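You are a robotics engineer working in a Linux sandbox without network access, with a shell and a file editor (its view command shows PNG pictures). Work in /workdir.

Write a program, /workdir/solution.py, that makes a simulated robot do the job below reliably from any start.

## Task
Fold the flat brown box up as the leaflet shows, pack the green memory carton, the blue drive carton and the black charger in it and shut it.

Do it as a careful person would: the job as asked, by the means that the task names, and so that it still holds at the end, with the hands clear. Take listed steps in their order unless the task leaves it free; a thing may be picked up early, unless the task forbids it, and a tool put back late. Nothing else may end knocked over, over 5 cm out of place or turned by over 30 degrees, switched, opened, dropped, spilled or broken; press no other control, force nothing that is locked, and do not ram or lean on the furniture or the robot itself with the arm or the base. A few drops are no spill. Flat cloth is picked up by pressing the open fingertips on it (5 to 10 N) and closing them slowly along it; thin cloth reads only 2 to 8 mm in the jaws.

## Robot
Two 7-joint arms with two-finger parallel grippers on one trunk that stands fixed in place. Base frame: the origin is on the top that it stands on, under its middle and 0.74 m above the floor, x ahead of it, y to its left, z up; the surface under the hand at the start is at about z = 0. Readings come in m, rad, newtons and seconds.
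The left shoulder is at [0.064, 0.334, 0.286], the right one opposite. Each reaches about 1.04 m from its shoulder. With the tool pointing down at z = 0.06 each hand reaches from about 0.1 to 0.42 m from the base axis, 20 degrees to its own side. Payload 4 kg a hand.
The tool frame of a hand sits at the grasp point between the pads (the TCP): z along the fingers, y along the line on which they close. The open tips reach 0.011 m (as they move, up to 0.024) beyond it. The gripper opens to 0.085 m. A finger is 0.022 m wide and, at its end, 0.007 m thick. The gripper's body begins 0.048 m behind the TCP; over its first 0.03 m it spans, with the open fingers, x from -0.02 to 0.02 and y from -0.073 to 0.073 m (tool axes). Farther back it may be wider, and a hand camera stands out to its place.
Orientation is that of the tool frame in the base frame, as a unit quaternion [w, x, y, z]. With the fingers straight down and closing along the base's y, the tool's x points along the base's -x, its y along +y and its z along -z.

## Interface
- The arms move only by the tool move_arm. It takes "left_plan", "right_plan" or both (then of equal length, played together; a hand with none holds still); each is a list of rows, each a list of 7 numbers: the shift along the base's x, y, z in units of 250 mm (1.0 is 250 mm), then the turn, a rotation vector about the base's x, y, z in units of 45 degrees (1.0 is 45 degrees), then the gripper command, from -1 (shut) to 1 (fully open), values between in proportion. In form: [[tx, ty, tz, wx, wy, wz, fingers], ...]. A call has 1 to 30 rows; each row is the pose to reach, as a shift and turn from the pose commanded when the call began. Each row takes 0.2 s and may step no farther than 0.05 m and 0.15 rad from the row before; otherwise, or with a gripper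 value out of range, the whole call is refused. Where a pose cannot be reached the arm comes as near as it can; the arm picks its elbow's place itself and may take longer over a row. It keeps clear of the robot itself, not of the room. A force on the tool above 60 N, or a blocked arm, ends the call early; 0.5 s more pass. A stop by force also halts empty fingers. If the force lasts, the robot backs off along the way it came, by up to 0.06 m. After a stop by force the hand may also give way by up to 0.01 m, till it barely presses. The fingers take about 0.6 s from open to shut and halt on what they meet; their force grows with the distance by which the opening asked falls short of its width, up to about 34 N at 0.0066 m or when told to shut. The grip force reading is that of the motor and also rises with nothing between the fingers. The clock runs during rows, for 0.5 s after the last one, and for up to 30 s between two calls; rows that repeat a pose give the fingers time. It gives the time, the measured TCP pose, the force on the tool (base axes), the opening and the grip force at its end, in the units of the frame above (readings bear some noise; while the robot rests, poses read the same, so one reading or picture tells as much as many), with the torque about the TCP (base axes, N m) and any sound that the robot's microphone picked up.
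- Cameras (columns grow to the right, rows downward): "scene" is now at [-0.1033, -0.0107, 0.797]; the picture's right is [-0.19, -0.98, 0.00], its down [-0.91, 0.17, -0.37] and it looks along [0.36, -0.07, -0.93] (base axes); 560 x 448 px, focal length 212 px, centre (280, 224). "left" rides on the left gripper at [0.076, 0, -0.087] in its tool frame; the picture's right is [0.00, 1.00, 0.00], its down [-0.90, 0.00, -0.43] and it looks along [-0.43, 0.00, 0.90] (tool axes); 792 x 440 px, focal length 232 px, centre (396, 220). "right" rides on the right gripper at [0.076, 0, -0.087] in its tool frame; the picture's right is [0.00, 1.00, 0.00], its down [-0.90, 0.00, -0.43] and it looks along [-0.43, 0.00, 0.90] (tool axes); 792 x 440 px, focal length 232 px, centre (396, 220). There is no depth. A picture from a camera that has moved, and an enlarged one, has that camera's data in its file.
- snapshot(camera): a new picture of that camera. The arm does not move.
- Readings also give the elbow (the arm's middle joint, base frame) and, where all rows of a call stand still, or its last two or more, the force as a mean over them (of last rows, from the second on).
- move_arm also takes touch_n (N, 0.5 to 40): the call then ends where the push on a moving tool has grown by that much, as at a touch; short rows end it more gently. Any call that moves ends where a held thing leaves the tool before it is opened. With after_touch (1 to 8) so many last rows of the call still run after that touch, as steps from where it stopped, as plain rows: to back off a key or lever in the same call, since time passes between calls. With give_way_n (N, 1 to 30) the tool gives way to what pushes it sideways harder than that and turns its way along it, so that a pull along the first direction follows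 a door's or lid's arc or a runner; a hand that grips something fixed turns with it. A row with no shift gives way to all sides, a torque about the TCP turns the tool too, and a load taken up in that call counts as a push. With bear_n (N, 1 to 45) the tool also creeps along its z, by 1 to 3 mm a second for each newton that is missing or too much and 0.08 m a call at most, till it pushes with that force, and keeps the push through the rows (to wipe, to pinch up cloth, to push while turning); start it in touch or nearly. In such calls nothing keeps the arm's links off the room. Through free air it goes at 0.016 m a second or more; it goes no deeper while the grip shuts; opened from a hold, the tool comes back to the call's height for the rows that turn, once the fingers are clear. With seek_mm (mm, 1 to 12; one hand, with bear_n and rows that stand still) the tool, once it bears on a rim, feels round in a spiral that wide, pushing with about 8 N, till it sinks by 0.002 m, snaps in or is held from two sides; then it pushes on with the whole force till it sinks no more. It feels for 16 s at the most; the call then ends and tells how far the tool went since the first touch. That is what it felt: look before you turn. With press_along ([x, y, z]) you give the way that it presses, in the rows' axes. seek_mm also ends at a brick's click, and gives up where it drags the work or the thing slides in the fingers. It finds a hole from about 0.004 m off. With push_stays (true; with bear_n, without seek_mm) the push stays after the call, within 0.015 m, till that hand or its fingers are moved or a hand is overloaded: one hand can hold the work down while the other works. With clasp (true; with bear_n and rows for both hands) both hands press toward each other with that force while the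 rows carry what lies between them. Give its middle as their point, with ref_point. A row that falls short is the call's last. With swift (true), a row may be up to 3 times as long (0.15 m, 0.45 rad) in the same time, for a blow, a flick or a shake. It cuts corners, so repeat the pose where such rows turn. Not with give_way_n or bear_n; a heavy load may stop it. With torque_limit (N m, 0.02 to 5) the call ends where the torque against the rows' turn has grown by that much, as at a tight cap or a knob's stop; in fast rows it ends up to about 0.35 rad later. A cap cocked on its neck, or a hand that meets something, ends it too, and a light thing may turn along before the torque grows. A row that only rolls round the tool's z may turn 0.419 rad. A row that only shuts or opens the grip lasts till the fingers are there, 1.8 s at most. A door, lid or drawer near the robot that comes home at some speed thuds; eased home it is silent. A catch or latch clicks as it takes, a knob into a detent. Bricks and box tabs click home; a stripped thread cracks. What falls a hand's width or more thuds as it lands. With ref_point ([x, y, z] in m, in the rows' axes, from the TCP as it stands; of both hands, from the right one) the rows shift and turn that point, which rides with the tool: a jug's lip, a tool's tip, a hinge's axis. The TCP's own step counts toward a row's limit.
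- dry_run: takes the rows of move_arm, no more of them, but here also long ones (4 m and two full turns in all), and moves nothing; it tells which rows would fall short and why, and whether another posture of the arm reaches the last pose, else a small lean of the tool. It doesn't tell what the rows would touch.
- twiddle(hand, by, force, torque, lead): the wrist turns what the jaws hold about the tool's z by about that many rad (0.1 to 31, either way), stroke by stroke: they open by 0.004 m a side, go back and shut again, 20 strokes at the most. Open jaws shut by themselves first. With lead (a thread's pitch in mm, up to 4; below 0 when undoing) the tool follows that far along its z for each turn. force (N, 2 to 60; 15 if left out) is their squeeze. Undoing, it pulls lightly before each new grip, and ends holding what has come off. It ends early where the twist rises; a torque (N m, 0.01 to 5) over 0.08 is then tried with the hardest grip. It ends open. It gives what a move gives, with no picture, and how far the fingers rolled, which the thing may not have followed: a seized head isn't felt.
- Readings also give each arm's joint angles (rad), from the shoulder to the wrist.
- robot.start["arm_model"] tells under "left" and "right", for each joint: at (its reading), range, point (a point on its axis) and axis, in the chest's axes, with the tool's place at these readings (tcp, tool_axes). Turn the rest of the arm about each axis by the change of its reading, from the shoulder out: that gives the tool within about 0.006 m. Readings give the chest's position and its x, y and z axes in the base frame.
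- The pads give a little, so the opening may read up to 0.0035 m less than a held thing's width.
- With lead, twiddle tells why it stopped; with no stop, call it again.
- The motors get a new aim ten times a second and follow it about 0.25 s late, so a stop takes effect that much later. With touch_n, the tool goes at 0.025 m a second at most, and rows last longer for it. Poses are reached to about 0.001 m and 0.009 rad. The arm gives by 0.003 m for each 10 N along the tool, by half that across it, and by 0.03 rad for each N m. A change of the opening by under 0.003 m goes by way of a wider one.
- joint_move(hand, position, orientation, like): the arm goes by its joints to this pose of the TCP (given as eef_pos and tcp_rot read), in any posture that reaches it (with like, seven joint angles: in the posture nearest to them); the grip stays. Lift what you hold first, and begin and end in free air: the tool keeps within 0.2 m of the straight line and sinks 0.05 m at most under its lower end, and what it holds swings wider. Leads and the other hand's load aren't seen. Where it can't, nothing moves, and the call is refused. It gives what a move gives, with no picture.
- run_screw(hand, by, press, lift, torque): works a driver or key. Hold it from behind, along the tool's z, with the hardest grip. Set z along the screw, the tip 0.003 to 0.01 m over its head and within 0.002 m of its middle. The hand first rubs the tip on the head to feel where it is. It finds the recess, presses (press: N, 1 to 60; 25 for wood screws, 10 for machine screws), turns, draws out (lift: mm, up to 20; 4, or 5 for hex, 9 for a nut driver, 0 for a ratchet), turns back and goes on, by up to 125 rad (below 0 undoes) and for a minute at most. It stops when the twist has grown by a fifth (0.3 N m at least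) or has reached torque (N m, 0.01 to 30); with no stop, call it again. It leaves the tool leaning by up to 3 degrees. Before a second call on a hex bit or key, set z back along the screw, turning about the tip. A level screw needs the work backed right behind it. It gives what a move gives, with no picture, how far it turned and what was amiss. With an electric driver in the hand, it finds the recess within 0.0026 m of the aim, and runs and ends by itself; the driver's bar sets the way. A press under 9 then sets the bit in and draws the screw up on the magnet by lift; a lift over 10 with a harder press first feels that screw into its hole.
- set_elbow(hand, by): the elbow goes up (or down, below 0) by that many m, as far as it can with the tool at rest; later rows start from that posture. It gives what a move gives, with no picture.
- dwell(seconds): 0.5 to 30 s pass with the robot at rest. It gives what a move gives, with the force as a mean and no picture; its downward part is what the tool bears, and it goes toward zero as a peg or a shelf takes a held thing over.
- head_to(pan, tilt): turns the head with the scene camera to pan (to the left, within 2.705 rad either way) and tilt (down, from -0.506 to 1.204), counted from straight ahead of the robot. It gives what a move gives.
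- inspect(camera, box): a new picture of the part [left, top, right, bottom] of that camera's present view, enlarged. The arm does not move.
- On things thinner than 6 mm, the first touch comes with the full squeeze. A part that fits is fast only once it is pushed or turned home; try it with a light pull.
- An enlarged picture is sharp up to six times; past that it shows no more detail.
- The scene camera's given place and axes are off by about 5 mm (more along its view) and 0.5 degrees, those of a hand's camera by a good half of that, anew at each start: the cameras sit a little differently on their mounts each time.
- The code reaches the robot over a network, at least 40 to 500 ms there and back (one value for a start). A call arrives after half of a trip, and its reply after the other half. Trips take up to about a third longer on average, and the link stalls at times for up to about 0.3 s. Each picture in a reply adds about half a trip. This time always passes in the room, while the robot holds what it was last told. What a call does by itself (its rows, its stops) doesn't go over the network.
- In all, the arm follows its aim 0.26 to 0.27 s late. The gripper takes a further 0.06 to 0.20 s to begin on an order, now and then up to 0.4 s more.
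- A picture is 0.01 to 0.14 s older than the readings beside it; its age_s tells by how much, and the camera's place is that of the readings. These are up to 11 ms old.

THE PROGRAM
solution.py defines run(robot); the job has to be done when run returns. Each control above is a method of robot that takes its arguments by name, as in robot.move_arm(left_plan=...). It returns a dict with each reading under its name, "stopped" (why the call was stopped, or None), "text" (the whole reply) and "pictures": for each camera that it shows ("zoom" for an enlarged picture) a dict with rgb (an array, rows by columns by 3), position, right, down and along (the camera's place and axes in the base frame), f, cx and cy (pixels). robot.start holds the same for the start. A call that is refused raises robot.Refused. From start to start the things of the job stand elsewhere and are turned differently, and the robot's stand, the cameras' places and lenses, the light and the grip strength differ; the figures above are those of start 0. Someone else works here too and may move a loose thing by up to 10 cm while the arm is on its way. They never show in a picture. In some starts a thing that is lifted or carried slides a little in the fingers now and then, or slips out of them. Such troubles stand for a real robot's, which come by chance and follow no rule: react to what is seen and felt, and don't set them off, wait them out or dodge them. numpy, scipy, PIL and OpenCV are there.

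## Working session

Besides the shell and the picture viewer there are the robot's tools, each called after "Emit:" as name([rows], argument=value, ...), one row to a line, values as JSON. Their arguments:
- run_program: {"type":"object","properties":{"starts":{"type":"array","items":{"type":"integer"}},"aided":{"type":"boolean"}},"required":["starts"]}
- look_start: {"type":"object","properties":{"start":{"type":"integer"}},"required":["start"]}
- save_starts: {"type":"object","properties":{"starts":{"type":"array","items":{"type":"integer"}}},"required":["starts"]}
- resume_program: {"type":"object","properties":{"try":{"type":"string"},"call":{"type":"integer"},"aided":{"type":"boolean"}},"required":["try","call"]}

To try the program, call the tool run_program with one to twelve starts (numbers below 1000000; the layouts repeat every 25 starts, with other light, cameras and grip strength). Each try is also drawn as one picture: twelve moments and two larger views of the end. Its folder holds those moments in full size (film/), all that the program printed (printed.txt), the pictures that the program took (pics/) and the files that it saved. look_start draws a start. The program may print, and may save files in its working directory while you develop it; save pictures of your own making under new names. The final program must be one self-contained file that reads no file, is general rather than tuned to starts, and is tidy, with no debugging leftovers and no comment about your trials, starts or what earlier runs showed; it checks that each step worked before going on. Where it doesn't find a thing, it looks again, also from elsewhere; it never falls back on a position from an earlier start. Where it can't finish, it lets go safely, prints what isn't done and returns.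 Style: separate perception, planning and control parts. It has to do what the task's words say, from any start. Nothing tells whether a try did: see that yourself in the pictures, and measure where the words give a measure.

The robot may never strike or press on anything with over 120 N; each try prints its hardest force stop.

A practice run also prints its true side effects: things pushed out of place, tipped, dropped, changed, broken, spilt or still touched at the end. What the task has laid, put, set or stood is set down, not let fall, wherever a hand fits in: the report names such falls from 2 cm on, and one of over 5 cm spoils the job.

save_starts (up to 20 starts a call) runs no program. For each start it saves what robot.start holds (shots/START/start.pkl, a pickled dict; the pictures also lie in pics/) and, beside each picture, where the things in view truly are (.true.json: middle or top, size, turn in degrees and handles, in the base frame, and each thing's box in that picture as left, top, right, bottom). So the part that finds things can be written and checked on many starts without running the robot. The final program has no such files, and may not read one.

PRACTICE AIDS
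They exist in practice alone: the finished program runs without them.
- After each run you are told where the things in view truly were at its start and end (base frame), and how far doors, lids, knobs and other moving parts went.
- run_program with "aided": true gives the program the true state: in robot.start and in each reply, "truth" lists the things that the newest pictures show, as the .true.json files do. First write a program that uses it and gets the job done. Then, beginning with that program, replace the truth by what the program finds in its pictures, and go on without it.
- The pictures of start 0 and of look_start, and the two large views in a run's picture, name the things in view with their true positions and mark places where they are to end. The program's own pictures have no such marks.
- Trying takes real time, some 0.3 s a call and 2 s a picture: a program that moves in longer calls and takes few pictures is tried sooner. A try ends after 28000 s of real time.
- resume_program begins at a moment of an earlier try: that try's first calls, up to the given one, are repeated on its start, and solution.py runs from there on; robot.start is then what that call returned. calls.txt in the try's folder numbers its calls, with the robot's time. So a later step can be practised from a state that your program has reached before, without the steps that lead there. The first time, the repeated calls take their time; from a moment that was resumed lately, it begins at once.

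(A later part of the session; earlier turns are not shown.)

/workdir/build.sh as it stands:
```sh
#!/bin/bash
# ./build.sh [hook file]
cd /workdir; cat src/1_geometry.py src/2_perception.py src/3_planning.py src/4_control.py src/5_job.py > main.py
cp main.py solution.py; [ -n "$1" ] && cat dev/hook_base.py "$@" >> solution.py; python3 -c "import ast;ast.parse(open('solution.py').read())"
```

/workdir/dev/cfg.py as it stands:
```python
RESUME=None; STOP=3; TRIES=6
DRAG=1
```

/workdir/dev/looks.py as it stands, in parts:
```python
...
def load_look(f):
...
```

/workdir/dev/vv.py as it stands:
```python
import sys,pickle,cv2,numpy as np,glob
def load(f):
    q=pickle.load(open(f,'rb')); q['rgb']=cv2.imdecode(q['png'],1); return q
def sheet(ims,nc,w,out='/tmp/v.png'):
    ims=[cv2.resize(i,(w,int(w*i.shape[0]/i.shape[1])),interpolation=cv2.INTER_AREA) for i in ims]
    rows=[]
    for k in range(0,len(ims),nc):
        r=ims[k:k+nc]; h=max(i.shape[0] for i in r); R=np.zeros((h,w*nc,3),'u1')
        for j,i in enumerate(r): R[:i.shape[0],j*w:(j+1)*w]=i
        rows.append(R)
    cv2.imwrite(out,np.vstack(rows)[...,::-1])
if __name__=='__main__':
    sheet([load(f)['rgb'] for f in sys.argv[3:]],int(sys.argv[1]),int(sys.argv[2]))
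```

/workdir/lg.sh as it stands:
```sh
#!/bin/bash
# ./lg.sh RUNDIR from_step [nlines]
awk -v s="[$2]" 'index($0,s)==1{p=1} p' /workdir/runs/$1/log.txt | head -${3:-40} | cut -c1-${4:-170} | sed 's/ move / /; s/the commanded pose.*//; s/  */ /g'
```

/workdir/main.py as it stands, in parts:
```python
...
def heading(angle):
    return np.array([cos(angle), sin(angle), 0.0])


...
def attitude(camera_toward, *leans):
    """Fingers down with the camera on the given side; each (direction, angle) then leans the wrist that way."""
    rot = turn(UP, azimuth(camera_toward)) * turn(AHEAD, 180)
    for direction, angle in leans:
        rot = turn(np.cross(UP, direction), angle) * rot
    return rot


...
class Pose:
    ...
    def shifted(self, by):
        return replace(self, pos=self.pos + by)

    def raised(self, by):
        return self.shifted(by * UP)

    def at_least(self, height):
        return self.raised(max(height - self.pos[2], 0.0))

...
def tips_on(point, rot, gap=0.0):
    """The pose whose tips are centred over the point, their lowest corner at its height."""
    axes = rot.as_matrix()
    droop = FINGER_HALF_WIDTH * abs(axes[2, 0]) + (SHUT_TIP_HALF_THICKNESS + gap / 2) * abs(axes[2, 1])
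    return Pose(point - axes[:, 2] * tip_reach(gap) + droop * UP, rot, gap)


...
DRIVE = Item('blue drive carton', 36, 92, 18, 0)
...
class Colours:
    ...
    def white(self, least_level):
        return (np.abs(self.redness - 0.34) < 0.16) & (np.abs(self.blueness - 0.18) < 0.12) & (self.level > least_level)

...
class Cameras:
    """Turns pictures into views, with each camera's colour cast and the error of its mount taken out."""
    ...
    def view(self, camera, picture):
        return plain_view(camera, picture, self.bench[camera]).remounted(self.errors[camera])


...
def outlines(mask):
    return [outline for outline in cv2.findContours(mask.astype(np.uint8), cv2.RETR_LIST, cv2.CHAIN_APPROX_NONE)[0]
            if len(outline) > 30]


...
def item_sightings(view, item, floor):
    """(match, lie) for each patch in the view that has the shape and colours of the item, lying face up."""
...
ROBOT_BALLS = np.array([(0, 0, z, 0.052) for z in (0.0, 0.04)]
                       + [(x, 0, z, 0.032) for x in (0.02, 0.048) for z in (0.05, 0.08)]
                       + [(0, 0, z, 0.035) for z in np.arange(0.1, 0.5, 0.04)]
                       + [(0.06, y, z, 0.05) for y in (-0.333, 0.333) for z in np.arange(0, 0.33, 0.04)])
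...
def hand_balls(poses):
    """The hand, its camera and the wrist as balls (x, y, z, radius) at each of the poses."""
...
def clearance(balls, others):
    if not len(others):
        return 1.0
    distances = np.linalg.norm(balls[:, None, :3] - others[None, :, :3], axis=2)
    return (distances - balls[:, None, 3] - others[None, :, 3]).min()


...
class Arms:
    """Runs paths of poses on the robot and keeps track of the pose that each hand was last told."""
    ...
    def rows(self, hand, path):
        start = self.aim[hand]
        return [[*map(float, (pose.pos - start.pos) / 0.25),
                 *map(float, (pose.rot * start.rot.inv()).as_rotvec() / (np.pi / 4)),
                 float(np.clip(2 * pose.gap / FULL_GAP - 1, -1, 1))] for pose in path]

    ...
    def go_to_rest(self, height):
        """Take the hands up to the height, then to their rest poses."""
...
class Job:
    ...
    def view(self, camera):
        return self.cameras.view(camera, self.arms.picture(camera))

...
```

Emit:
run_program(starts=[112,123,113,122,121,107], aided=true)

```text
start 112: the program ran to its end; ended at 271 s after 127 calls; force stops 0; side effects: none; picture: runs/073_start112/film.png
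truly, at the start (base frame, m): flat brown box middle [0.213, 0.012, 0.002], turned 103.0 degrees; green memory carton middle [0.285, -0.314, 0.009], turned -96.0 degrees; flat brown box inside top [0.211, 0.012, 0.003], turned 103.0 degrees; blue drive carton middle [-0.006, -0.224, 0.009], turned -120.0 degrees; black charger middle [0.32, 0.247, 0.012], turned 25.0 degrees; flat brown box inner wall middle [0.35, 0.044, 0.002], turned to 0.0 degrees (shut 90.0, open 0.0); flat brown box wall top middle [0.325, 0.038, 0.002], turned to -0.0 degrees (shut 90.0, open 0.0); flat brown box front wall middle [0.3, 0.032, 0.002], turned to -0.0 degrees (shut 90.0, open 0.0); flat brown box right front ear middle [0.275, 0.153, 0.002], turned to -0.0 degrees (shut 90.0, open 0.0); flat brown box left front ear middle [0.33, -0.088, 0.002], turned to -0.0 degrees (shut 90.0, open 0.0); flat brown box right side middle [0.185, 0.133, 0.002], turned to 0.0 degrees (shut 90.0, open 0.0); flat brown box left side middle [0.241, -0.109, 0.002], turned to 0.0 degrees (shut 90.0, open 0.0); flat brown box back wall middle [0.126, -0.008, 0.002], turned to -0.0 degrees (shut 90.0, open 0.0); flat brown box right back ear middle [0.099, 0.113, 0.002], turned to 0.0 degrees (shut 90.0, open 0.0)
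truly, at the end (base frame, m): flat brown box middle [0.207, -0.014, 0.002], turned 100.0 degrees; green memory carton middle [0.301, -0.374, 0.009], turned -90.0 degrees; flat brown box inside top [0.206, -0.014, 0.003], turned 100.0 degrees; blue drive carton middle [0.301, -0.446, 0.009], turned -90.0 degrees; black charger middle [0.341, -0.527, 0.012], turned 90.0 degrees; flat brown box left front ear middle [0.32, -0.119, 0.002], turned to 0.0 degrees (shut 90.0, open 0.0); flat brown box right front ear middle [0.276, 0.125, 0.002], turned to 0.0 degrees (shut 90.0, open 0.0); flat brown box left side middle [0.23, -0.136, 0.002], turned to 0.1 degrees (shut 90.0, open 0.0); flat brown box right side middle [0.185, 0.109, 0.002], turned to 0.0 degrees (shut 90.0, open 0.0); flat brown box left back ear middle [0.142, -0.151, 0.002], turned to 0.0 degrees (shut 90.0, open 0.0); flat brown box inner wall middle [0.346, 0.011, 0.002], turned to 0.0 degrees (shut 90.0, open 0.0); flat brown box wall top middle [0.321, 0.007, 0.002], turned to 0.0 degrees (shut 90.0, open 0.0); flat brown box front wall middle [0.295, 0.002, 0.002], turned to 0.0 degrees (shut 90.0, open 0.0); flat brown box right back ear middle [0.098, 0.093, 0.002], turned to 0.1 degrees (shut 90.0, open 0.0); flat brown box left lid wing middle [0.054, -0.157, 0.002], turned to 0.0 degrees (shut 90.0, open 0.0); flat brown box back wall middle [0.12, -0.029, 0.002], turned to 0.0 degrees (shut 90.0, open 0.0)
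truly, parts that move: flat brown box inner wall turns from 90 (shut) to 0 (open) degrees: 0 at the start, 0 to 0 on the way, 0 at the end; flat brown box wall top turns from 90 (shut) to 0 (open) degrees: -0 at the start, -0 to -0 on the way, 0 at the end; flat brown box front wall turns from 90 (shut) to 0 (open) degrees: -0 at the start, -0 to -0 on the way, 0 at the end; flat brown box right front ear turns from 90 (shut) to 0 (open) degrees: -0 at the start, -0 to -0 on the way, 0 at the end; flat brown box left front ear turns from 90 (shut) to 0 (open) degrees: -0 at the start, -0 to -0 on the way, 0 at the end; flat brown box right side turns from 90 (shut) to 0 (open) degrees: 0 at the start, 0 to 0 on the way, 0 at the end; flat brown box left side turns from 90 (shut) to 0 (open) degrees: 0 at the start, 0 to 0.1 on the way, 0.1 at the end; flat brown box back wall turns from 90 (shut) to 0 (open) degrees: -0 at the start, -0 to -0 on the way, 0 at the end
STAGED [-0.026, -0.309, 0.009] -117.0
clear the bench: no way to reach the blue drive carton and a place for it
clear the bench: no way to reach the blue drive carton and a place for it
clear the bench: the item came down on something

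start 123: the program ran to its end; ended at 355 s after 163 calls; force stops 0; side effects: none; picture: runs/073_start123/film.png
truly, at the start (base frame, m): flat brown box middle [0.21, -0.06, 0.002], turned 79.0 degrees; green memory carton middle [0.32, -0.363, 0.009], turned 100.0 degrees; flat brown box inside top [0.209, -0.06, 0.003], turned 79.0 degrees; blue drive carton middle [0.106, -0.227, 0.009], turned -110.0 degrees; black charger middle [0.153, 0.234, 0.012], turned 75.0 degrees; flat brown box right front ear middle [0.325, 0.043, 0.002], turned to -0.0 degrees (shut 90.0, open 0.0); flat brown box inner wall middle [0.348, -0.088, 0.002], turned to 0.0 degrees (shut 90.0, open 0.0); flat brown box wall top middle [0.323, -0.083, 0.002], turned to -0.0 degrees (shut 90.0, open 0.0); flat brown box front wall middle [0.298, -0.078, 0.002], turned to -0.0 degrees (shut 90.0, open 0.0); flat brown box right side middle [0.235, 0.062, 0.002], turned to 0.0 degrees (shut 90.0, open 0.0); flat brown box left front ear middle [0.276, -0.2, 0.002], turned to -0.0 degrees (shut 90.0, open 0.0); flat brown box right back ear middle [0.148, 0.079, 0.002], turned to 0.0 degrees (shut 90.0, open 0.0); flat brown box back wall middle [0.123, -0.042, 0.002], turned to -0.0 degrees (shut 90.0, open 0.0); flat brown box left side middle [0.186, -0.182, 0.002], turned to 0.0 degrees (shut 90.0, open 0.0); screw rack middle [0.24, -0.605, 0.007], turned 90.0 degrees; flat brown box right lid wing middle [0.06, 0.086, 0.002], turned to 0.0 degrees (shut 90.0, open 0.0)
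truly, at the end (base frame, m): flat brown box middle [0.21, -0.06, 0.002], turned 79.0 degrees; green memory carton middle [0.3, -0.377, 0.009], turned 90.0 degrees; flat brown box inside top [0.209, -0.06, 0.003], turned 79.0 degrees; blue drive carton middle [0.066, -0.267, 0.009], turned -118.0 degrees; black charger middle [0.153, 0.234, 0.012], turned 75.0 degrees; flat brown box left front ear middle [0.276, -0.2, 0.002], turned to -0.0 degrees (shut 90.0, open 0.0); flat brown box inner wall middle [0.348, -0.088, 0.002], turned to 0.0 degrees (shut 90.0, open 0.0); flat brown box wall top middle [0.323, -0.083, 0.002], turned to -0.0 degrees (shut 90.0, open 0.0); flat brown box left side middle [0.186, -0.182, 0.002], turned to 0.0 degrees (shut 90.0, open 0.0); flat brown box front wall middle [0.298, -0.078, 0.002], turned to -0.0 degrees (shut 90.0, open 0.0); flat brown box right front ear middle [0.325, 0.043, 0.002], turned to -0.0 degrees (shut 90.0, open 0.0); flat brown box right side middle [0.235, 0.062, 0.002], turned to 0.0 degrees (shut 90.0, open 0.0); flat brown box left back ear middle [0.099, -0.164, 0.002], turned to 0.0 degrees (shut 90.0, open 0.0); flat brown box right back ear middle [0.148, 0.079, 0.002], turned to 0.0 degrees (shut 90.0, open 0.0); flat brown box back wall middle [0.123, -0.042, 0.002], turned to -0.0 degrees (shut 90.0, open 0.0); flat brown box right lid wing middle [0.06, 0.086, 0.002], turned to 0.0 degrees (shut 90.0, open 0.0)
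truly, parts that move: flat brown box right front ear turns from 90 (shut) to 0 (open) degrees: -0 at the start, -0 to -0 on the way, -0 at the end; flat brown box inner wall turns from 90 (shut) to 0 (open) degrees: 0 at the start, 0 to 0 on the way, 0 at the end; flat brown box wall top turns from 90 (shut) to 0 (open) degrees: -0 at the start, -0 to -0 on the way, -0 at the end; flat brown box front wall turns from 90 (shut) to 0 (open) degrees: -0 at the start, -0 to -0 on the way, -0 at the end; flat brown box right side turns from 90 (shut) to 0 (open) degrees: 0 at the start, 0 to 0 on the way, 0 at the end; flat brown box left front ear turns from 90 (shut) to 0 (open) degrees: -0 at the start, -0 to -0 on the way, -0 at the end; flat brown box right back ear turns from 90 (shut) to 0 (open) degrees: 0 at the start, 0 to 0 on the way, 0 at the end; flat brown box back wall turns from 90 (shut) to 0 (open) degrees: -0 at the start, -0 to -0 on the way, -0 at the end
STAGED [0.066, -0.267, 0.009] -118.0
clear the bench: the blue drive carton is nowhere to be seen
clear the bench: the blue drive carton is nowhere to be seen
clear the bench: the blue drive carton is nowhere to be seen
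clear the bench: a move was stopped: stopped in row 13 (right hand): the arm was blocked (arm near the robot's body); the commanded pose is now the measured one
clear the bench: a move was stopped: stopped in row 24 (right hand): the arm was blocked (arm near the robot's body); the commanded pose is now the measured one
clear the bench: the blue drive carton is nowhere to be seen
FAILED at 2

start 113: the program ran to its end; ended at 192 s after 94 calls; force stops 0; side effects: none; picture: runs/073_start113/film.png
truly, at the start (base frame, m): flat brown box middle [0.218, 0.1, 0.002], turned 119.0 degrees; green memory carton middle [0.207, -0.195, 0.009], turned -79.0 degrees; flat brown box inside top [0.216, 0.1, 0.003], turned 119.0 degrees; blue drive carton middle [0.007, -0.196, 0.009], turned 171.0 degrees; black charger middle [0.209, 0.35, 0.012], turned 156.0 degrees; flat brown box left front ear middle [0.359, 0.037, 0.002], turned to -0.0 degrees (shut 90.0, open 0.0); flat brown box left side middle [0.279, -0.008, 0.002], turned to 0.0 degrees (shut 90.0, open 0.0); flat brown box left back ear middle [0.201, -0.051, 0.002], turned to 0.0 degrees (shut 90.0, open 0.0); flat brown box inner wall middle [0.341, 0.169, 0.002], turned to -0.0 degrees (shut 90.0, open 0.0); flat brown box right front ear middle [0.238, 0.253, 0.002], turned to -0.0 degrees (shut 90.0, open 0.0); flat brown box wall top middle [0.319, 0.157, 0.002], turned to -0.0 degrees (shut 90.0, open 0.0); flat brown box front wall middle [0.296, 0.144, 0.002], turned to -0.0 degrees (shut 90.0, open 0.0); flat brown box left lid wing middle [0.12, -0.085, 0.002], turned to 0.0 degrees (shut 90.0, open 0.0); flat brown box right side middle [0.157, 0.209, 0.002], turned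 to 0.0 degrees (shut 90.0, open 0.0); flat brown box back wall middle [0.14, 0.057, 0.002], turned to -0.0 degrees (shut 90.0, open 0.0)
truly, at the end (base frame, m): flat brown box middle [0.218, 0.101, 0.002], turned 119.0 degrees; green memory carton middle [0.299, -0.377, 0.009], turned -91.0 degrees; flat brown box inside top [0.216, 0.1, 0.003], turned 119.0 degrees; blue drive carton middle [0.303, -0.443, 0.009], turned 90.0 degrees; black charger middle [0.31, -0.517, 0.012], turned -90.0 degrees; flat brown box inner wall middle [0.341, 0.169, 0.002], turned to -0.0 degrees (shut 90.0, open 0.0); flat brown box wall top middle [0.318, 0.157, 0.002], turned to -0.0 degrees (shut 90.0, open 0.0); flat brown box right front ear middle [0.238, 0.254, 0.002], turned to -0.0 degrees (shut 90.0, open 0.0); flat brown box front wall middle [0.296, 0.144, 0.002], turned to -0.0 degrees (shut 90.0, open 0.0); flat brown box right side middle [0.157, 0.209, 0.002], turned to 0.0 degrees (shut 90.0, open 0.0); flat brown box left front ear middle [0.359, 0.037, 0.002], turned to -0.0 degrees (shut 90.0, open 0.0); screw rack middle [0.19, -0.455, 0.007], turned 90.0 degrees; flat brown box left back ear middle [0.201, -0.051, 0.002], turned to 0.1 degrees (shut 90.0, open 0.0); flat brown box left side middle [0.279, -0.008, 0.002], turned to 0.1 degrees (shut 90.0, open 0.0); flat brown box right back ear middle [0.08, 0.166, 0.002], turned to 0.0 degrees (shut 90.0, open 0.0); flat brown box left lid wing middle [0.12, -0.085, 0.002], turned to 0.0 degrees (shut 90.0, open 0.0)
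truly, parts that move: flat brown box left front ear turns from 90 (shut) to 0 (open) degrees: -0 at the start, -0 to -0 on the way, -0 at the end; flat brown box left side turns from 90 (shut) to 0 (open) degrees: 0 at the start, 0 to 0.1 on the way, 0.1 at the end; flat brown box left back ear turns from 90 (shut) to 0 (open) degrees: 0 at the start, 0 to 0.1 on the way, 0.1 at the end; flat brown box inner wall turns from 90 (shut) to 0 (open) degrees: -0 at the start, -0 to -0 on the way, -0 at the end; flat brown box right front ear turns from 90 (shut) to 0 (open) degrees: -0 at the start, -0 to -0 on the way, -0 at the end; flat brown box wall top turns from 90 (shut) to 0 (open) degrees: -0 at the start, -0 to -0 on the way, -0 at the end; flat brown box front wall turns from 90 (shut) to 0 (open) degrees: -0 at the start, -0 to -0 on the way, -0 at the end; flat brown box left lid wing turns from 90 (shut) to 0 (open) degrees: 0 at the start, 0 to 0 on the way, 0 at the end
STAGED [-0.053, -0.181, 0.009] 167.0

start 122: the program ran to its end; ended at 166 s after 87 calls; force stops 0; side effects: none; picture: runs/073_start122/film.png
truly, at the start (base frame, m): flat brown box middle [0.211, 0.015, 0.002], turned 73.0 degrees; green memory carton middle [0.271, -0.278, 0.009], turned 142.0 degrees; flat brown box inside top [0.21, 0.016, 0.003], turned 73.0 degrees; blue drive carton middle [0.16, -0.238, 0.009], turned -175.0 degrees; black charger middle [0.145, 0.209, 0.012], turned 90.0 degrees; flat brown box right front ear middle [0.335, 0.107, 0.002], turned to 0.0 degrees (shut 90.0, open 0.0); flat brown box inner wall middle [0.346, -0.025, 0.002], turned to -0.0 degrees (shut 90.0, open 0.0); flat brown box wall top middle [0.321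, -0.018, 0.002], turned to -0.0 degrees (shut 90.0, open 0.0); flat brown box front wall middle [0.297, -0.011, 0.002], turned to -0.0 degrees (shut 90.0, open 0.0); flat brown box right side middle [0.247, 0.134, 0.002], turned to 0.0 degrees (shut 90.0, open 0.0); flat brown box left front ear middle [0.263, -0.13, 0.002], turned to -0.0 degrees (shut 90.0, open 0.0); flat brown box right back ear middle [0.162, 0.16, 0.002], turned to 0.0 degrees (shut 90.0, open 0.0); flat brown box back wall middle [0.126, 0.041, 0.002], turned to -0.0 degrees (shut 90.0, open 0.0); flat brown box left side middle [0.175, -0.103, 0.002], turned to 0.0 degrees (shut 90.0, open 0.0); screw rack middle [0.24, -0.605, 0.007], turned 90.0 degrees
truly, at the end (base frame, m): flat brown box middle [0.211, 0.015, 0.002], turned 73.0 degrees; green memory carton middle [0.301, -0.377, 0.009], turned 90.0 degrees; flat brown box inside top [0.209, 0.016, 0.003], turned 73.0 degrees; blue drive carton middle [0.299, -0.444, 0.009], turned 90.0 degrees; black charger middle [0.33, -0.529, 0.012], turned 91.0 degrees; flat brown box right front ear middle [0.335, 0.108, 0.002], turned to 0.0 degrees (shut 90.0, open 0.0); flat brown box left front ear middle [0.263, -0.13, 0.002], turned to 0.0 degrees (shut 90.0, open 0.0); flat brown box right side middle [0.247, 0.134, 0.002], turned to 0.0 degrees (shut 90.0, open 0.0); flat brown box right back ear middle [0.162, 0.16, 0.002], turned to 0.0 degrees (shut 90.0, open 0.0); flat brown box inner wall middle [0.346, -0.025, 0.002], turned to -0.0 degrees (shut 90.0, open 0.0); flat brown box left side middle [0.175, -0.104, 0.002], turned to 0.0 degrees (shut 90.0, open 0.0); flat brown box wall top middle [0.321, -0.018, 0.002], turned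 to -0.0 degrees (shut 90.0, open 0.0); flat brown box front wall middle [0.297, -0.01, 0.002], turned to 0.0 degrees (shut 90.0, open 0.0); flat brown box right lid wing middle [0.075, 0.175, 0.002], turned to -0.0 degrees (shut 90.0, open 0.0); flat brown box back wall middle [0.126, 0.041, 0.002], turned to 0.0 degrees (shut 90.0, open 0.0); flat brown box left back ear middle [0.09, -0.078, 0.002], turned to 0.0 degrees (shut 90.0, open 0.0)
truly, parts that move: flat brown box right front ear turns from 90 (shut) to 0 (open) degrees: 0 at the start, 0 to 0 on the way, 0 at the end; flat brown box inner wall turns from 90 (shut) to 0 (open) degrees: -0 at the start, -0 to -0 on the way, -0 at the end; flat brown box wall top turns from 90 (shut) to 0 (open) degrees: -0 at the start, -0 to -0 on the way, -0 at the end; flat brown box front wall turns from 90 (shut) to 0 (open) degrees: -0 at the start, -0 to -0 on the way, 0 at the end; flat brown box right side turns from 90 (shut) to 0 (open) degrees: 0 at the start, 0 to 0 on the way, 0 at the end; flat brown box left front ear turns from 90 (shut) to 0 (open) degrees: -0 at the start, -0 to -0 on the way, 0 at the end; flat brown box right back ear turns from 90 (shut) to 0 (open) degrees: 0 at the start, 0 to 0 on the way, 0 at the end; flat brown box back wall turns from 90 (shut) to 0 (open) degrees: -0 at the start, -0 to -0 on the way, 0 at the end
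STAGED [0.064, 0.259, 0.012] 90.0
clear the bench: no way to reach the black charger and a place for it

start 121: the program ran to its end; ended at 140 s after 77 calls; force stops 0; side effects: none; picture: runs/073_start121/film.png
truly, at the start (base frame, m): flat brown box middle [0.226, -0.075, 0.002], turned 86.0 degrees; green memory carton middle [0.286, -0.289, 0.009], turned 174.0 degrees; flat brown box inside top [0.224, -0.075, 0.003], turned 86.0 degrees; blue drive carton middle [0.186, -0.314, 0.009], turned 177.0 degrees; black charger middle [0.243, 0.182, 0.012], turned -90.0 degrees; flat brown box right front ear middle [0.326, 0.042, 0.002], turned to -0.0 degrees (shut 90.0, open 0.0); flat brown box inner wall middle [0.366, -0.085, 0.002], turned to 0.0 degrees (shut 90.0, open 0.0); flat brown box wall top middle [0.341, -0.083, 0.002], turned to -0.0 degrees (shut 90.0, open 0.0); flat brown box front wall middle [0.315, -0.081, 0.002], turned to -0.0 degrees (shut 90.0, open 0.0); flat brown box right side middle [0.235, 0.049, 0.002], turned to 0.0 degrees (shut 90.0, open 0.0); flat brown box left front ear middle [0.309, -0.205, 0.002], turned to -0.0 degrees (shut 90.0, open 0.0); flat brown box right back ear middle [0.146, 0.055, 0.002], turned to 0.0 degrees (shut 90.0, open 0.0); flat brown box back wall middle [0.137, -0.069, 0.002], turned to -0.0 degrees (shut 90.0, open 0.0); flat brown box left side middle [0.217, -0.199, 0.002], turned to 0.0 degrees (shut 90.0, open 0.0); flat brown box left back ear middle [0.129, -0.192, 0.002], turned to 0.0 degrees (shut 90.0, open 0.0); flat brown box right lid wing middle [0.058, 0.051, 0.002], turned to 0.0 degrees (shut 90.0, open 0.0)
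truly, at the end (base frame, m): flat brown box middle [0.226, -0.075, 0.002], turned 86.0 degrees; green memory carton middle [0.3, -0.375, 0.009], turned 90.0 degrees; flat brown box inside top [0.224, -0.075, 0.003], turned 86.0 degrees; blue drive carton middle [0.125, -0.33, 0.009], turned -175.0 degrees; black charger middle [0.243, 0.182, 0.012], turned -90.0 degrees; flat brown box left front ear middle [0.309, -0.205, 0.002], turned to -0.0 degrees (shut 90.0, open 0.0); flat brown box left side middle [0.217, -0.199, 0.002], turned to 0.0 degrees (shut 90.0, open 0.0); flat brown box inner wall middle [0.366, -0.085, 0.002], turned to 0.0 degrees (shut 90.0, open 0.0); flat brown box wall top middle [0.341, -0.083, 0.002], turned to -0.0 degrees (shut 90.0, open 0.0); flat brown box front wall middle [0.315, -0.081, 0.002], turned to -0.0 degrees (shut 90.0, open 0.0); flat brown box right front ear middle [0.326, 0.042, 0.002], turned to -0.0 degrees (shut 90.0, open 0.0); flat brown box left back ear middle [0.129, -0.192, 0.002], turned to 0.0 degrees (shut 90.0, open 0.0); flat brown box right side middle [0.235, 0.049, 0.002], turned to 0.0 degrees (shut 90.0, open 0.0); flat brown box back wall middle [0.137, -0.069, 0.002], turned to -0.0 degrees (shut 90.0, open 0.0); flat brown box right back ear middle [0.146, 0.055, 0.002], turned to 0.0 degrees (shut 90.0, open 0.0); flat brown box left lid wing middle [0.042, -0.176, 0.002], turned to 0.0 degrees (shut 90.0, open 0.0)
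truly, parts that move: flat brown box right front ear turns from 90 (shut) to 0 (open) degrees: -0 at the start, -0 to -0 on the way, -0 at the end; flat brown box inner wall turns from 90 (shut) to 0 (open) degrees: 0 at the start, 0 to 0 on the way, 0 at the end; flat brown box wall top turns from 90 (shut) to 0 (open) degrees: -0 at the start, -0 to -0 on the way, -0 at the end; flat brown box front wall turns from 90 (shut) to 0 (open) degrees: -0 at the start, -0 to -0 on the way, -0 at the end; flat brown box right side turns from 90 (shut) to 0 (open) degrees: 0 at the start, 0 to 0 on the way, 0 at the end; flat brown box left front ear turns from 90 (shut) to 0 (open) degrees: -0 at the start, -0 to -0 on the way, -0 at the end; flat brown box right back ear turns from 90 (shut) to 0 (open) degrees: 0 at the start, 0 to 0 on the way, 0 at the end; flat brown box back wall turns from 90 (shut) to 0 (open) degrees: -0 at the start, -0 to -0 on the way, -0 at the end
STAGED [0.125, -0.33, 0.009] -175.0
clear the bench: a hand did not get to its place
clear the bench: a hand did not get to its place
clear the bench: a hand did not get to its place
clear the bench: a hand did not get to its place
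clear the bench: a hand did not get to its place
clear the bench: a hand did not get to its place
FAILED at 2

start 107: the program ran to its end; ended at 177 s after 86 calls; force stops 0; side effects: none; picture: runs/073_start107/film.png
truly, at the start (base frame, m): flat brown box middle [0.209, 0.06, 0.002], turned 96.0 degrees; green memory carton middle [0.183, -0.207, 0.009], turned -156.0 degrees; flat brown box inside top [0.207, 0.06, 0.003], turned 96.0 degrees; blue drive carton middle [0.061, -0.209, 0.009], turned -80.0 degrees; black charger middle [0.19, 0.451, 0.012], turned -146.0 degrees; flat brown box right front ear middle [0.287, 0.193, 0.002], turned to -0.0 degrees (shut 90.0, open 0.0); flat brown box left front ear middle [0.313, -0.053, 0.002], turned to -0.0 degrees (shut 90.0, open 0.0); flat brown box inner wall middle [0.349, 0.075, 0.002], turned to -0.0 degrees (shut 90.0, open 0.0); flat brown box wall top middle [0.324, 0.072, 0.002], turned to -0.0 degrees (shut 90.0, open 0.0); flat brown box front wall middle [0.298, 0.07, 0.002], turned to -0.0 degrees (shut 90.0, open 0.0); flat brown box left side middle [0.222, -0.063, 0.002], turned to 0.0 degrees (shut 90.0, open 0.0); flat brown box right side middle [0.196, 0.184, 0.002], turned to 0.0 degrees (shut 90.0, open 0.0); flat brown box left back ear middle [0.134, -0.072, 0.002], turned to 0.0 degrees (shut 90.0, open 0.0)
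truly, at the end (base frame, m): flat brown box middle [0.209, 0.06, 0.002], turned 96.0 degrees; green memory carton middle [0.297, -0.376, 0.009], turned 90.0 degrees; flat brown box inside top [0.207, 0.06, 0.003], turned 96.0 degrees; blue drive carton middle [0.298, -0.434, 0.009], turned -107.0 degrees; black charger middle [0.3, -0.518, 0.012], turned -90.0 degrees; flat brown box right front ear middle [0.287, 0.193, 0.002], turned to 0.0 degrees (shut 90.0, open 0.0); flat brown box right side middle [0.196, 0.184, 0.002], turned to 0.0 degrees (shut 90.0, open 0.0); flat brown box inner wall middle [0.349, 0.075, 0.002], turned to -0.0 degrees (shut 90.0, open 0.0); flat brown box wall top middle [0.324, 0.072, 0.002], turned to 0.0 degrees (shut 90.0, open 0.0); flat brown box front wall middle [0.298, 0.07, 0.002], turned to 0.0 degrees (shut 90.0, open 0.0); flat brown box left front ear middle [0.313, -0.053, 0.002], turned to 0.0 degrees (shut 90.0, open 0.0); screw rack middle [0.19, -0.455, 0.007], turned 90.0 degrees; flat brown box left side middle [0.222, -0.063, 0.002], turned to 0.0 degrees (shut 90.0, open 0.0); flat brown box right back ear middle [0.108, 0.174, 0.002], turned to 0.0 degrees (shut 90.0, open 0.0); small screwdriver middle [0.07, -0.439, 0.076], turned 90.0 degrees; flat brown box left back ear middle [0.134, -0.072, 0.002], turned to 0.0 degrees (shut 90.0, open 0.0)
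truly, parts that move: flat brown box right front ear turns from 90 (shut) to 0 (open) degrees: -0 at the start, -0 to -0 on the way, 0 at the end; flat brown box left front ear turns from 90 (shut) to 0 (open) degrees: -0 at the start, -0 to -0 on the way, 0 at the end; flat brown box inner wall turns from 90 (shut) to 0 (open) degrees: -0 at the start, -0 to -0 on the way, -0 at the end; flat brown box wall top turns from 90 (shut) to 0 (open) degrees: -0 at the start, -0 to -0 on the way, 0 at the end; flat brown box front wall turns from 90 (shut) to 0 (open) degrees: -0 at the start, -0 to -0 on the way, 0 at the end; flat brown box left side turns from 90 (shut) to 0 (open) degrees: 0 at the start, 0 to 0 on the way, 0 at the end; flat brown box right side turns from 90 (shut) to 0 (open) degrees: 0 at the start, 0 to 0 on the way, 0 at the end; flat brown box left back ear turns from 90 (shut) to 0 (open) degrees: 0 at the start, 0 to 0 on the way, 0 at the end
STAGED [0.001, -0.276, 0.009] -80.0
clear the bench: no way to reach the blue drive carton and a place for it
```

```bash
cd /workdir; ./lg.sh 073_start121 2 42 150 | tail -30; echo; ./lg.sh 073_start123 2 130 130 | sed -n '14,34p;70,84p'; ls runs/073_start123/v | head -40 | tr '\n' ' '; cat dev/looks.py | head -30
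```

```text
36 take:1785 r[288,-283,30] F[0,0,1] g39.2 | [0.226, -0.075] 86.0 
37 set_down:1795 r[309,-376,70] F[0,0,-1] g39.2 | [0.226, -0.075] 86.0 
38 set_down:1799 r[307,-375,30] F[0,-1,1] g39.2 stopped in row 10 (right hand): the force on the tool changed by as mu | [0.226, -0.075] 86.0 
39 set_down:1802 r[306,-375,30] F[0,0,-1] g49.3 | [0.226, -0.075] 86.0 
40 set_down:1803 r[306,-378,89] F[0,0,0] g49.3 | [0.226, -0.075] 86.0 
41 look:1643 r[360,-269,213] F[0,0,0] g0.0 | [0.226, -0.075] 86.0 
 #44 look (227,-75,85.8) err 0.7,-0.0,-0.2
45 make_room:1814 r[143,-328,99] F[1,0,1] g0.0 | [0.226, -0.075] 86.0 
46 make_room:1814 r[143,-328,99] F[0,0,0] g0.0 | [0.226, -0.075] 86.0 
47 let_go:1735 r[363,-270,211] F[0,0,0] g0.0 | [0.226, -0.075] 86.0 
 #50 look (227,-75,85.8) err 0.7,0.0,-0.2
51 make_room:1814 r[143,-324,100] F[1,0,0] g0.0 | [0.226, -0.075] 86.0 
52 make_room:1814 r[142,-324,100] F[-1,-1,0] g0.0 | [0.226, -0.075] 86.0 
53 let_go:1735 r[362,-268,212] F[0,0,0] g0.0 | [0.226, -0.075] 86.0 
 #56 look (227,-75,85.8) err 0.7,0.0,-0.2
57 make_room:1814 r[140,-316,105] F[0,0,0] g0.0 | [0.226, -0.075] 86.0 
58 make_room:1814 r[140,-316,105] F[0,0,0] g0.0 | [0.226, -0.075] 86.0 
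59 let_go:1735 r[362,-274,212] F[0,0,-1] g0.0 | [0.226, -0.075] 86.0 
 #62 look (227,-75,85.8) err 0.7,0.1,-0.2
63 make_room:1814 r[140,-315,99] F[0,-1,0] g0.0 | [0.226, -0.075] 86.0 
64 make_room:1814 r[140,-315,100] F[1,0,0] g0.0 | [0.226, -0.075] 86.0 
65 let_go:1735 r[360,-268,212] F[0,0,0] g0.0 | [0.226, -0.075] 86.0 
 #68 look (227,-75,85.8) err 0.6,-0.1,-0.2
69 make_room:1814 r[143,-329,100] F[0,1,1] g0.0 | [0.226, -0.075] 86.0 
70 make_room:1814 r[143,-329,100] F[0,0,0] g0.0 | [0.226, -0.075] 86.0 
71 let_go:1735 r[361,-271,209] F[1,0,1] g0.0 | [0.226, -0.075] 86.0 
 #74 look (227,-75,85.8) err 0.7,-0.0,-0.2
75 make_room:1814 r[142,-328,102] F[0,-1,0] g0.0 | [0.226, -0.075] 86.0 
76 make_room:1814 r[143,-328,102] F[0,0,0] g0.0 | [0.226, -0.075] 86.0 
77 let_go:1735 r[360,-269,211] F[0,0,0] g0.0 | [0.226, -0.075] 86.0 

 #45 look (211,-60,78.5) err 0.5,-0.4,-0.5
46 locate:1698 l[330,340,200] F[1,0,0] g0.1 | [0.21, -0.06] 79.0 
48 locate:1700 l[360,270,210] F[0,1,-1] g0.1 | [0.21, -0.06] 79.0 
49 locate:1698 r[329,-339,198] F[1,0,1] g0.0 | [0.21, -0.06] 79.0 
51 locate:1700 r[361,-270,210] F[0,0,0] g0.0 | [0.21, -0.06] 79.0 
52 take:1777 r[320,-361,88] F[0,1,0] g76.4 | [0.21, -0.06] 79.0 
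54 take:1782 r[320,-362,53] F[-1,0,0] g62.4 | [0.21, -0.06] 79.0 
55 take:1783 r[321,-363,28] F[-1,0,0] g62.4 | [0.21, -0.06] 79.0 
56 take:1785 r[321,-363,28] F[0,0,0] g39.3 | [0.21, -0.06] 79.0 
57 set_down:1795 r[301,-377,68] F[0,1,-1] g39.3 | [0.21, -0.06] 79.0 
58 set_down:1799 r[301,-377,28] F[0,0,1] g39.3 stopped in row 10 (right hand): the force on the tool changed by as mu | [0.2
59 set_down:1802 r[301,-377,28] F[0,0,0] g49.2 | [0.21, -0.06] 79.0 
60 set_down:1803 r[301,-377,89] F[0,0,0] g49.2 | [0.21, -0.06] 79.0 
61 look:1643 r[361,-270,209] F[0,-1,0] g0.0 | [0.21, -0.06] 79.0 
 #64 look (211,-60,78.5) err 0.8,-0.4,-0.5
65 locate:1698 l[330,341,201] F[0,1,0] g0.1 | [0.21, -0.06] 79.0 
67 locate:1700 l[360,269,210] F[0,0,0] g0.1 | [0.21, -0.06] 79.0 
68 locate:1698 r[329,-340,200] F[0,0,0] g0.0 | [0.21, -0.06] 79.0 
70 locate:1700 r[361,-270,210] F[0,0,1] g0.0 | [0.21, -0.06] 79.0 
71 locate:1698 l[200,121,180] F[-1,0,0] g0.1 | [0.21, -0.06] 79.0 
73 locate:1700 l[361,270,210] F[0,0,0] g0.1 | [0.21, -0.06] 79.0 
128 let_go:1735 r[360,-271,208] F[0,0,1] g0.1 | [0.21, -0.06] 79.0 
129 join let_go:1735 l[360,270,210] F[0,-1,0] g0.1 r[360,-270,208] F[1,0,-1] g0.1 | [0.21, -0.06] 79.0 
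 #132 look (211,-60,78.5) err 0.8,-0.2,-0.5
133 locate:1698 l[330,340,199] F[0,0,0] g0.1 | [0.21, -0.06] 79.0 
135 locate:1700 l[360,270,211] F[1,1,0] g0.1 | [0.21, -0.06] 79.0 
136 locate:1698 r[330,-340,200] F[1,0,1] g0.1 | [0.21, -0.06] 79.0 
138 locate:1700 r[360,-270,209] F[-1,1,0] g0.1 | [0.21, -0.06] 79.0 
139 take:1777 r[59,-236,108] F[1,0,0] g72.1 stopped in row 24 (right hand): the arm was blocked (arm near the robo | [0.21, 
140 let_go:1729 r[59,-236,108] F[1,0,0] g85.2 | [0.21, -0.06] 79.0 
141 let_go:1730 r[38,-218,149] F[-2,0,0] g85.2 | [0.21, -0.06] 79.0 
142 let_go:1735 r[360,-271,210] F[0,0,1] g0.0 | [0.21, -0.06] 79.0 
 #145 look (211,-60,78.5) err 0.7,-0.3,-0.5
146 locate:1698 l[330,341,200] F[-1,0,0] g0.1 | [0.21, -0.06] 79.0 
148 locate:1700 l[360,269,210] F[-2,0,0] g0.1 | [0.21, -0.06] 79.0 
149 locate:1698 r[329,-340,200] F[0,0,0] g0.0 | [0.21, -0.06] 79.0 
0004.pkl 0006.pkl 0007.pkl 0008.pkl 0010.pkl 0013.pkl 0021.pkl 0022.pkl 0023.look 0023.pkl 0026.pkl 0029.pkl 0032.pkl 0035.pkl 0038.pkl 0041.pkl 0043.pkl 0044.pkl 0045.look 0045.pkl 0047.pkl 0050.pkl 0053.pkl 0062.pkl 0063.pkl 0064.look 0064.pkl 0066.pkl 0069.pkl 0072.pkl 0075.pkl 0078.pkl 0081.pkl 0083.pkl 0084.pkl 0085.look 0085.pkl 0087.pkl 0090.pkl 0093.pkl import sys; sys.path.insert(0,'/workdir'); sys.path.insert(0,'/workdir/dev')
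from main import *
import vv,glob,pickle,os,time
def load_look(f):
    st,free,T=pickle.load(open(f,'rb')); n=int(os.path.basename(f)[:4]); d=os.path.dirname(f)
    C=Cameras.__new__(Cameras); C.bench,C.errors=st['cam']; V=[]; P=[]
    for k in (n-2,n-1,n):
        p=vv.load('%s/%04d.pkl'%(d,k)); cam=p['camera']
        if st['mir']: p=Mirror.reflect_picture(Mirror,p); cam=OTHER.get(cam,cam)
        V.append(C.view(cam,p)); P.append(p)
    mir=st['mir']; t=T.get('flat brown box'); tb=None
    if t:
        sw=lambda n: n.replace('left','#').replace('right','left').replace('#','right') if mir else n
        tb=Box(Place(t['centre'][0],-t['centre'][1] if mir else t['centre'][1],180-t['yaw'] if mir else t['yaw']),{sw(n):v['now'] for n,v in T.items() if 'now' in v and sw(n) in PANELS})
    return V,P,Box(Place(*st['box'][:3]),*st['box'][3:]),free,tb,T,st
def draw(V,P,box):
    out=[]
    for v,p in zip(V,P):
        im=np.ascontiguousarray((255*(p['rgb']/255)**.7).astype('u1'))
        for s in box.slabs().values(): cv2.polylines(im,[np.round(v.project(s[1])*16).astype('i4')],True,(255,0,255),1,cv2.LINE_AA,4)
        out.append(im)
    return out
if __name__=='__main__':
    ims=[]
    for f in sys.argv[1:]:
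        V,P,b,*_=load_look(f); ims+=draw(V,P,b)
    vv.sheet(ims,3,600)
```

```bash
cd /workdir; cat dev/vv.py; cd dev; python3 -c "
import vv
d='/workdir/runs/073_start123/v/%04d.pkl'
vv.sheet([vv.load(d%k)['rgb'] for k in (62,64,69,75,81)]+[vv.load('/workdir/runs/073_start121/v/0042.pkl')['rgb']],3,640)
"
```

```text
import sys,pickle,cv2,numpy as np,glob
def load(f):
    q=pickle.load(open(f,'rb')); q['rgb']=cv2.imdecode(q['png'],1); return q
def sheet(ims,nc,w,out='/tmp/v.png'):
    ims=[cv2.resize(i,(w,int(w*i.shape[0]/i.shape[1])),interpolation=cv2.INTER_AREA) for i in ims]
    rows=[]
    for k in range(0,len(ims),nc):
        r=ims[k:k+nc]; h=max(i.shape[0] for i in r); R=np.zeros((h,w*nc,3),'u1')
        for j,i in enumerate(r): R[:i.shape[0],j*w:(j+1)*w]=i
        rows.append(R)
    cv2.imwrite(out,np.vstack(rows)[...,::-1])
if __name__=='__main__':
    sheet([load(f)['rgb'] for f in sys.argv[3:]],int(sys.argv[1]),int(sys.argv[2]))
```

View /tmp/v.png

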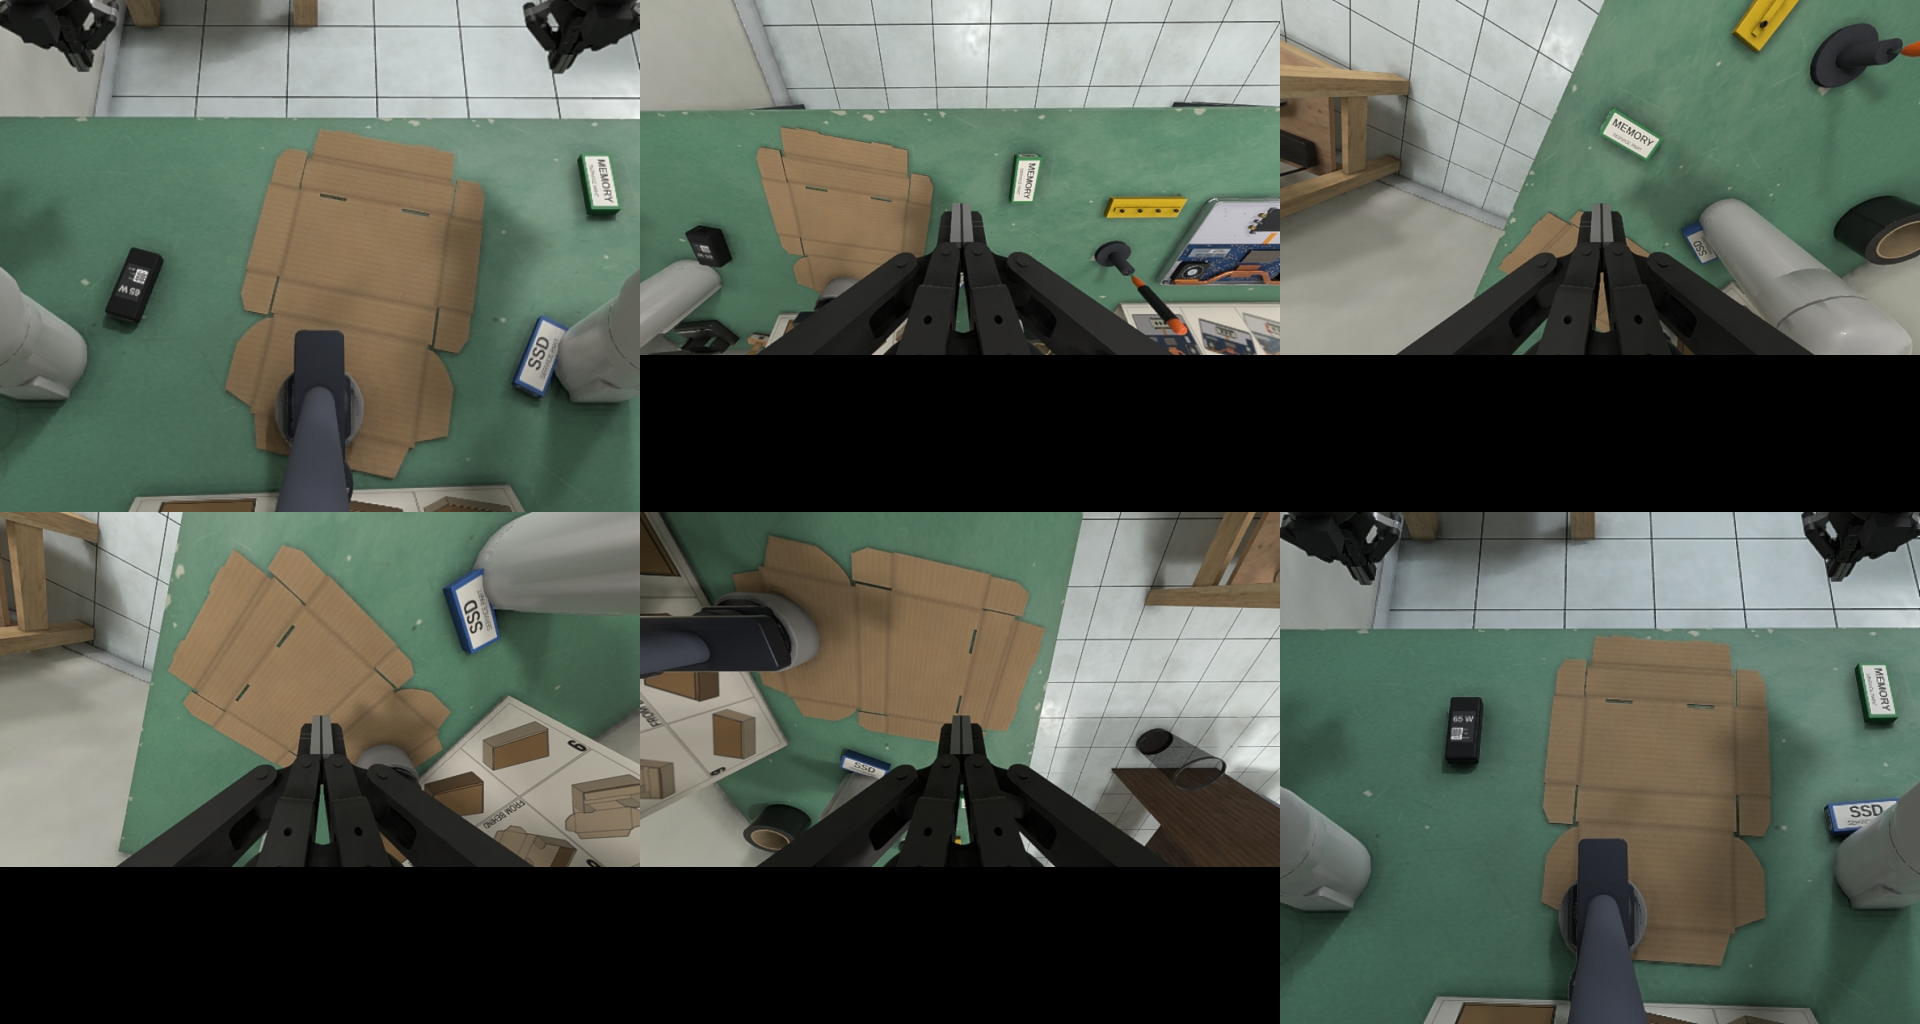

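```bash
cd /workdir; cat > dev/exp_dry.py <<'E'

open('/workdir/dev/cfg.py').read()
def run(robot):
    a=Arms(robot); a.go_to_rest(0.0); shown=0
    for cam,toward,lean in ((0,0,42),(90,0,42),(180,0,42),(0,0,54),(0,60,42),(90,60,42),(-90,90,54)):
        rot=attitude(heading(cam),(heading(toward),lean)); o='cam %d toward %d lean %d:'%(cam,toward,lean)
        for d in (0.10,0.09,0.085,0.08,0.075,0.07,0.065,0.06):
            pose=tips_on(np.array([0.06,-0.333,0.018])+d*heading(toward),rot)
            path=[pose.shifted(0.05*heading(toward)).at_least(0.1),pose.at_least(0.1),pose.raised(0.03),pose]
            r=robot.dry_run(right_plan=a.rows('right',path)); t=r['text']
            bad='short' in t and 'no row' not in t.lower()
            if shown==0 or shown==1 and d==0.06: print(t[:420]); shown+=1
            o+=' %.0f/%.0f%s'%(1000*d,1000*clearance(hand_balls(path[1:]),ROBOT_BALLS),'[%d]'%len(t))
        print(o)
E
./build.sh dev/exp_dry.py; cd dev; cat > /tmp/t.py <<'E'
import sys; sys.path.insert(0,'/workdir/dev')
from looks import *
import main
for f in ('073_start123/v/0064','073_start121/v/0044'):
    V,P,b,*_,st=load_look('/workdir/runs/%s.look'%f)
    if '123' in f:
        C=Cameras.__new__(Cameras); C.bench,C.errors=st['cam']; V.append(C.view('right',vv.load('/workdir/runs/073_start123/v/0075.pkl')))
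    for lev in (0.75,1.0,1.2,1.4,1.6):
        main.mark_outlines=lambda v,i:outlines(v.colours.white(lev))
        print(f,lev,[[('%.2f %.0f %.0f %.0f'%(m,1000*l.x,1000*l.y,l.yaw%180)) for m,l in item_sightings(v,DRIVE,0)] for v in V])
E
python3 /tmp/t.py
```

```text
073_start123/v/0064 0.75 [[], [], [], []]
073_start123/v/0064 1.0 [[], ['0.80 67 -268 62'], [], ['0.89 66 -266 63']]
073_start123/v/0064 1.2 [[], ['0.68 65 -267 60'], [], ['0.84 68 -267 63']]
073_start123/v/0064 1.4 [['0.68 67 -265 62'], [], [], ['0.69 67 -265 65']]
073_start123/v/0064 1.6 [[], [], [], []]
073_start121/v/0044 0.75 [[], ['0.81 123 -329 2'], []]
073_start121/v/0044 1.0 [[], ['0.81 123 -329 2'], []]
073_start121/v/0044 1.2 [[], ['0.79 123 -330 5'], []]
073_start121/v/0044 1.4 [[], ['0.56 124 -328 8'], []]
073_start121/v/0044 1.6 [[], [], []]
```

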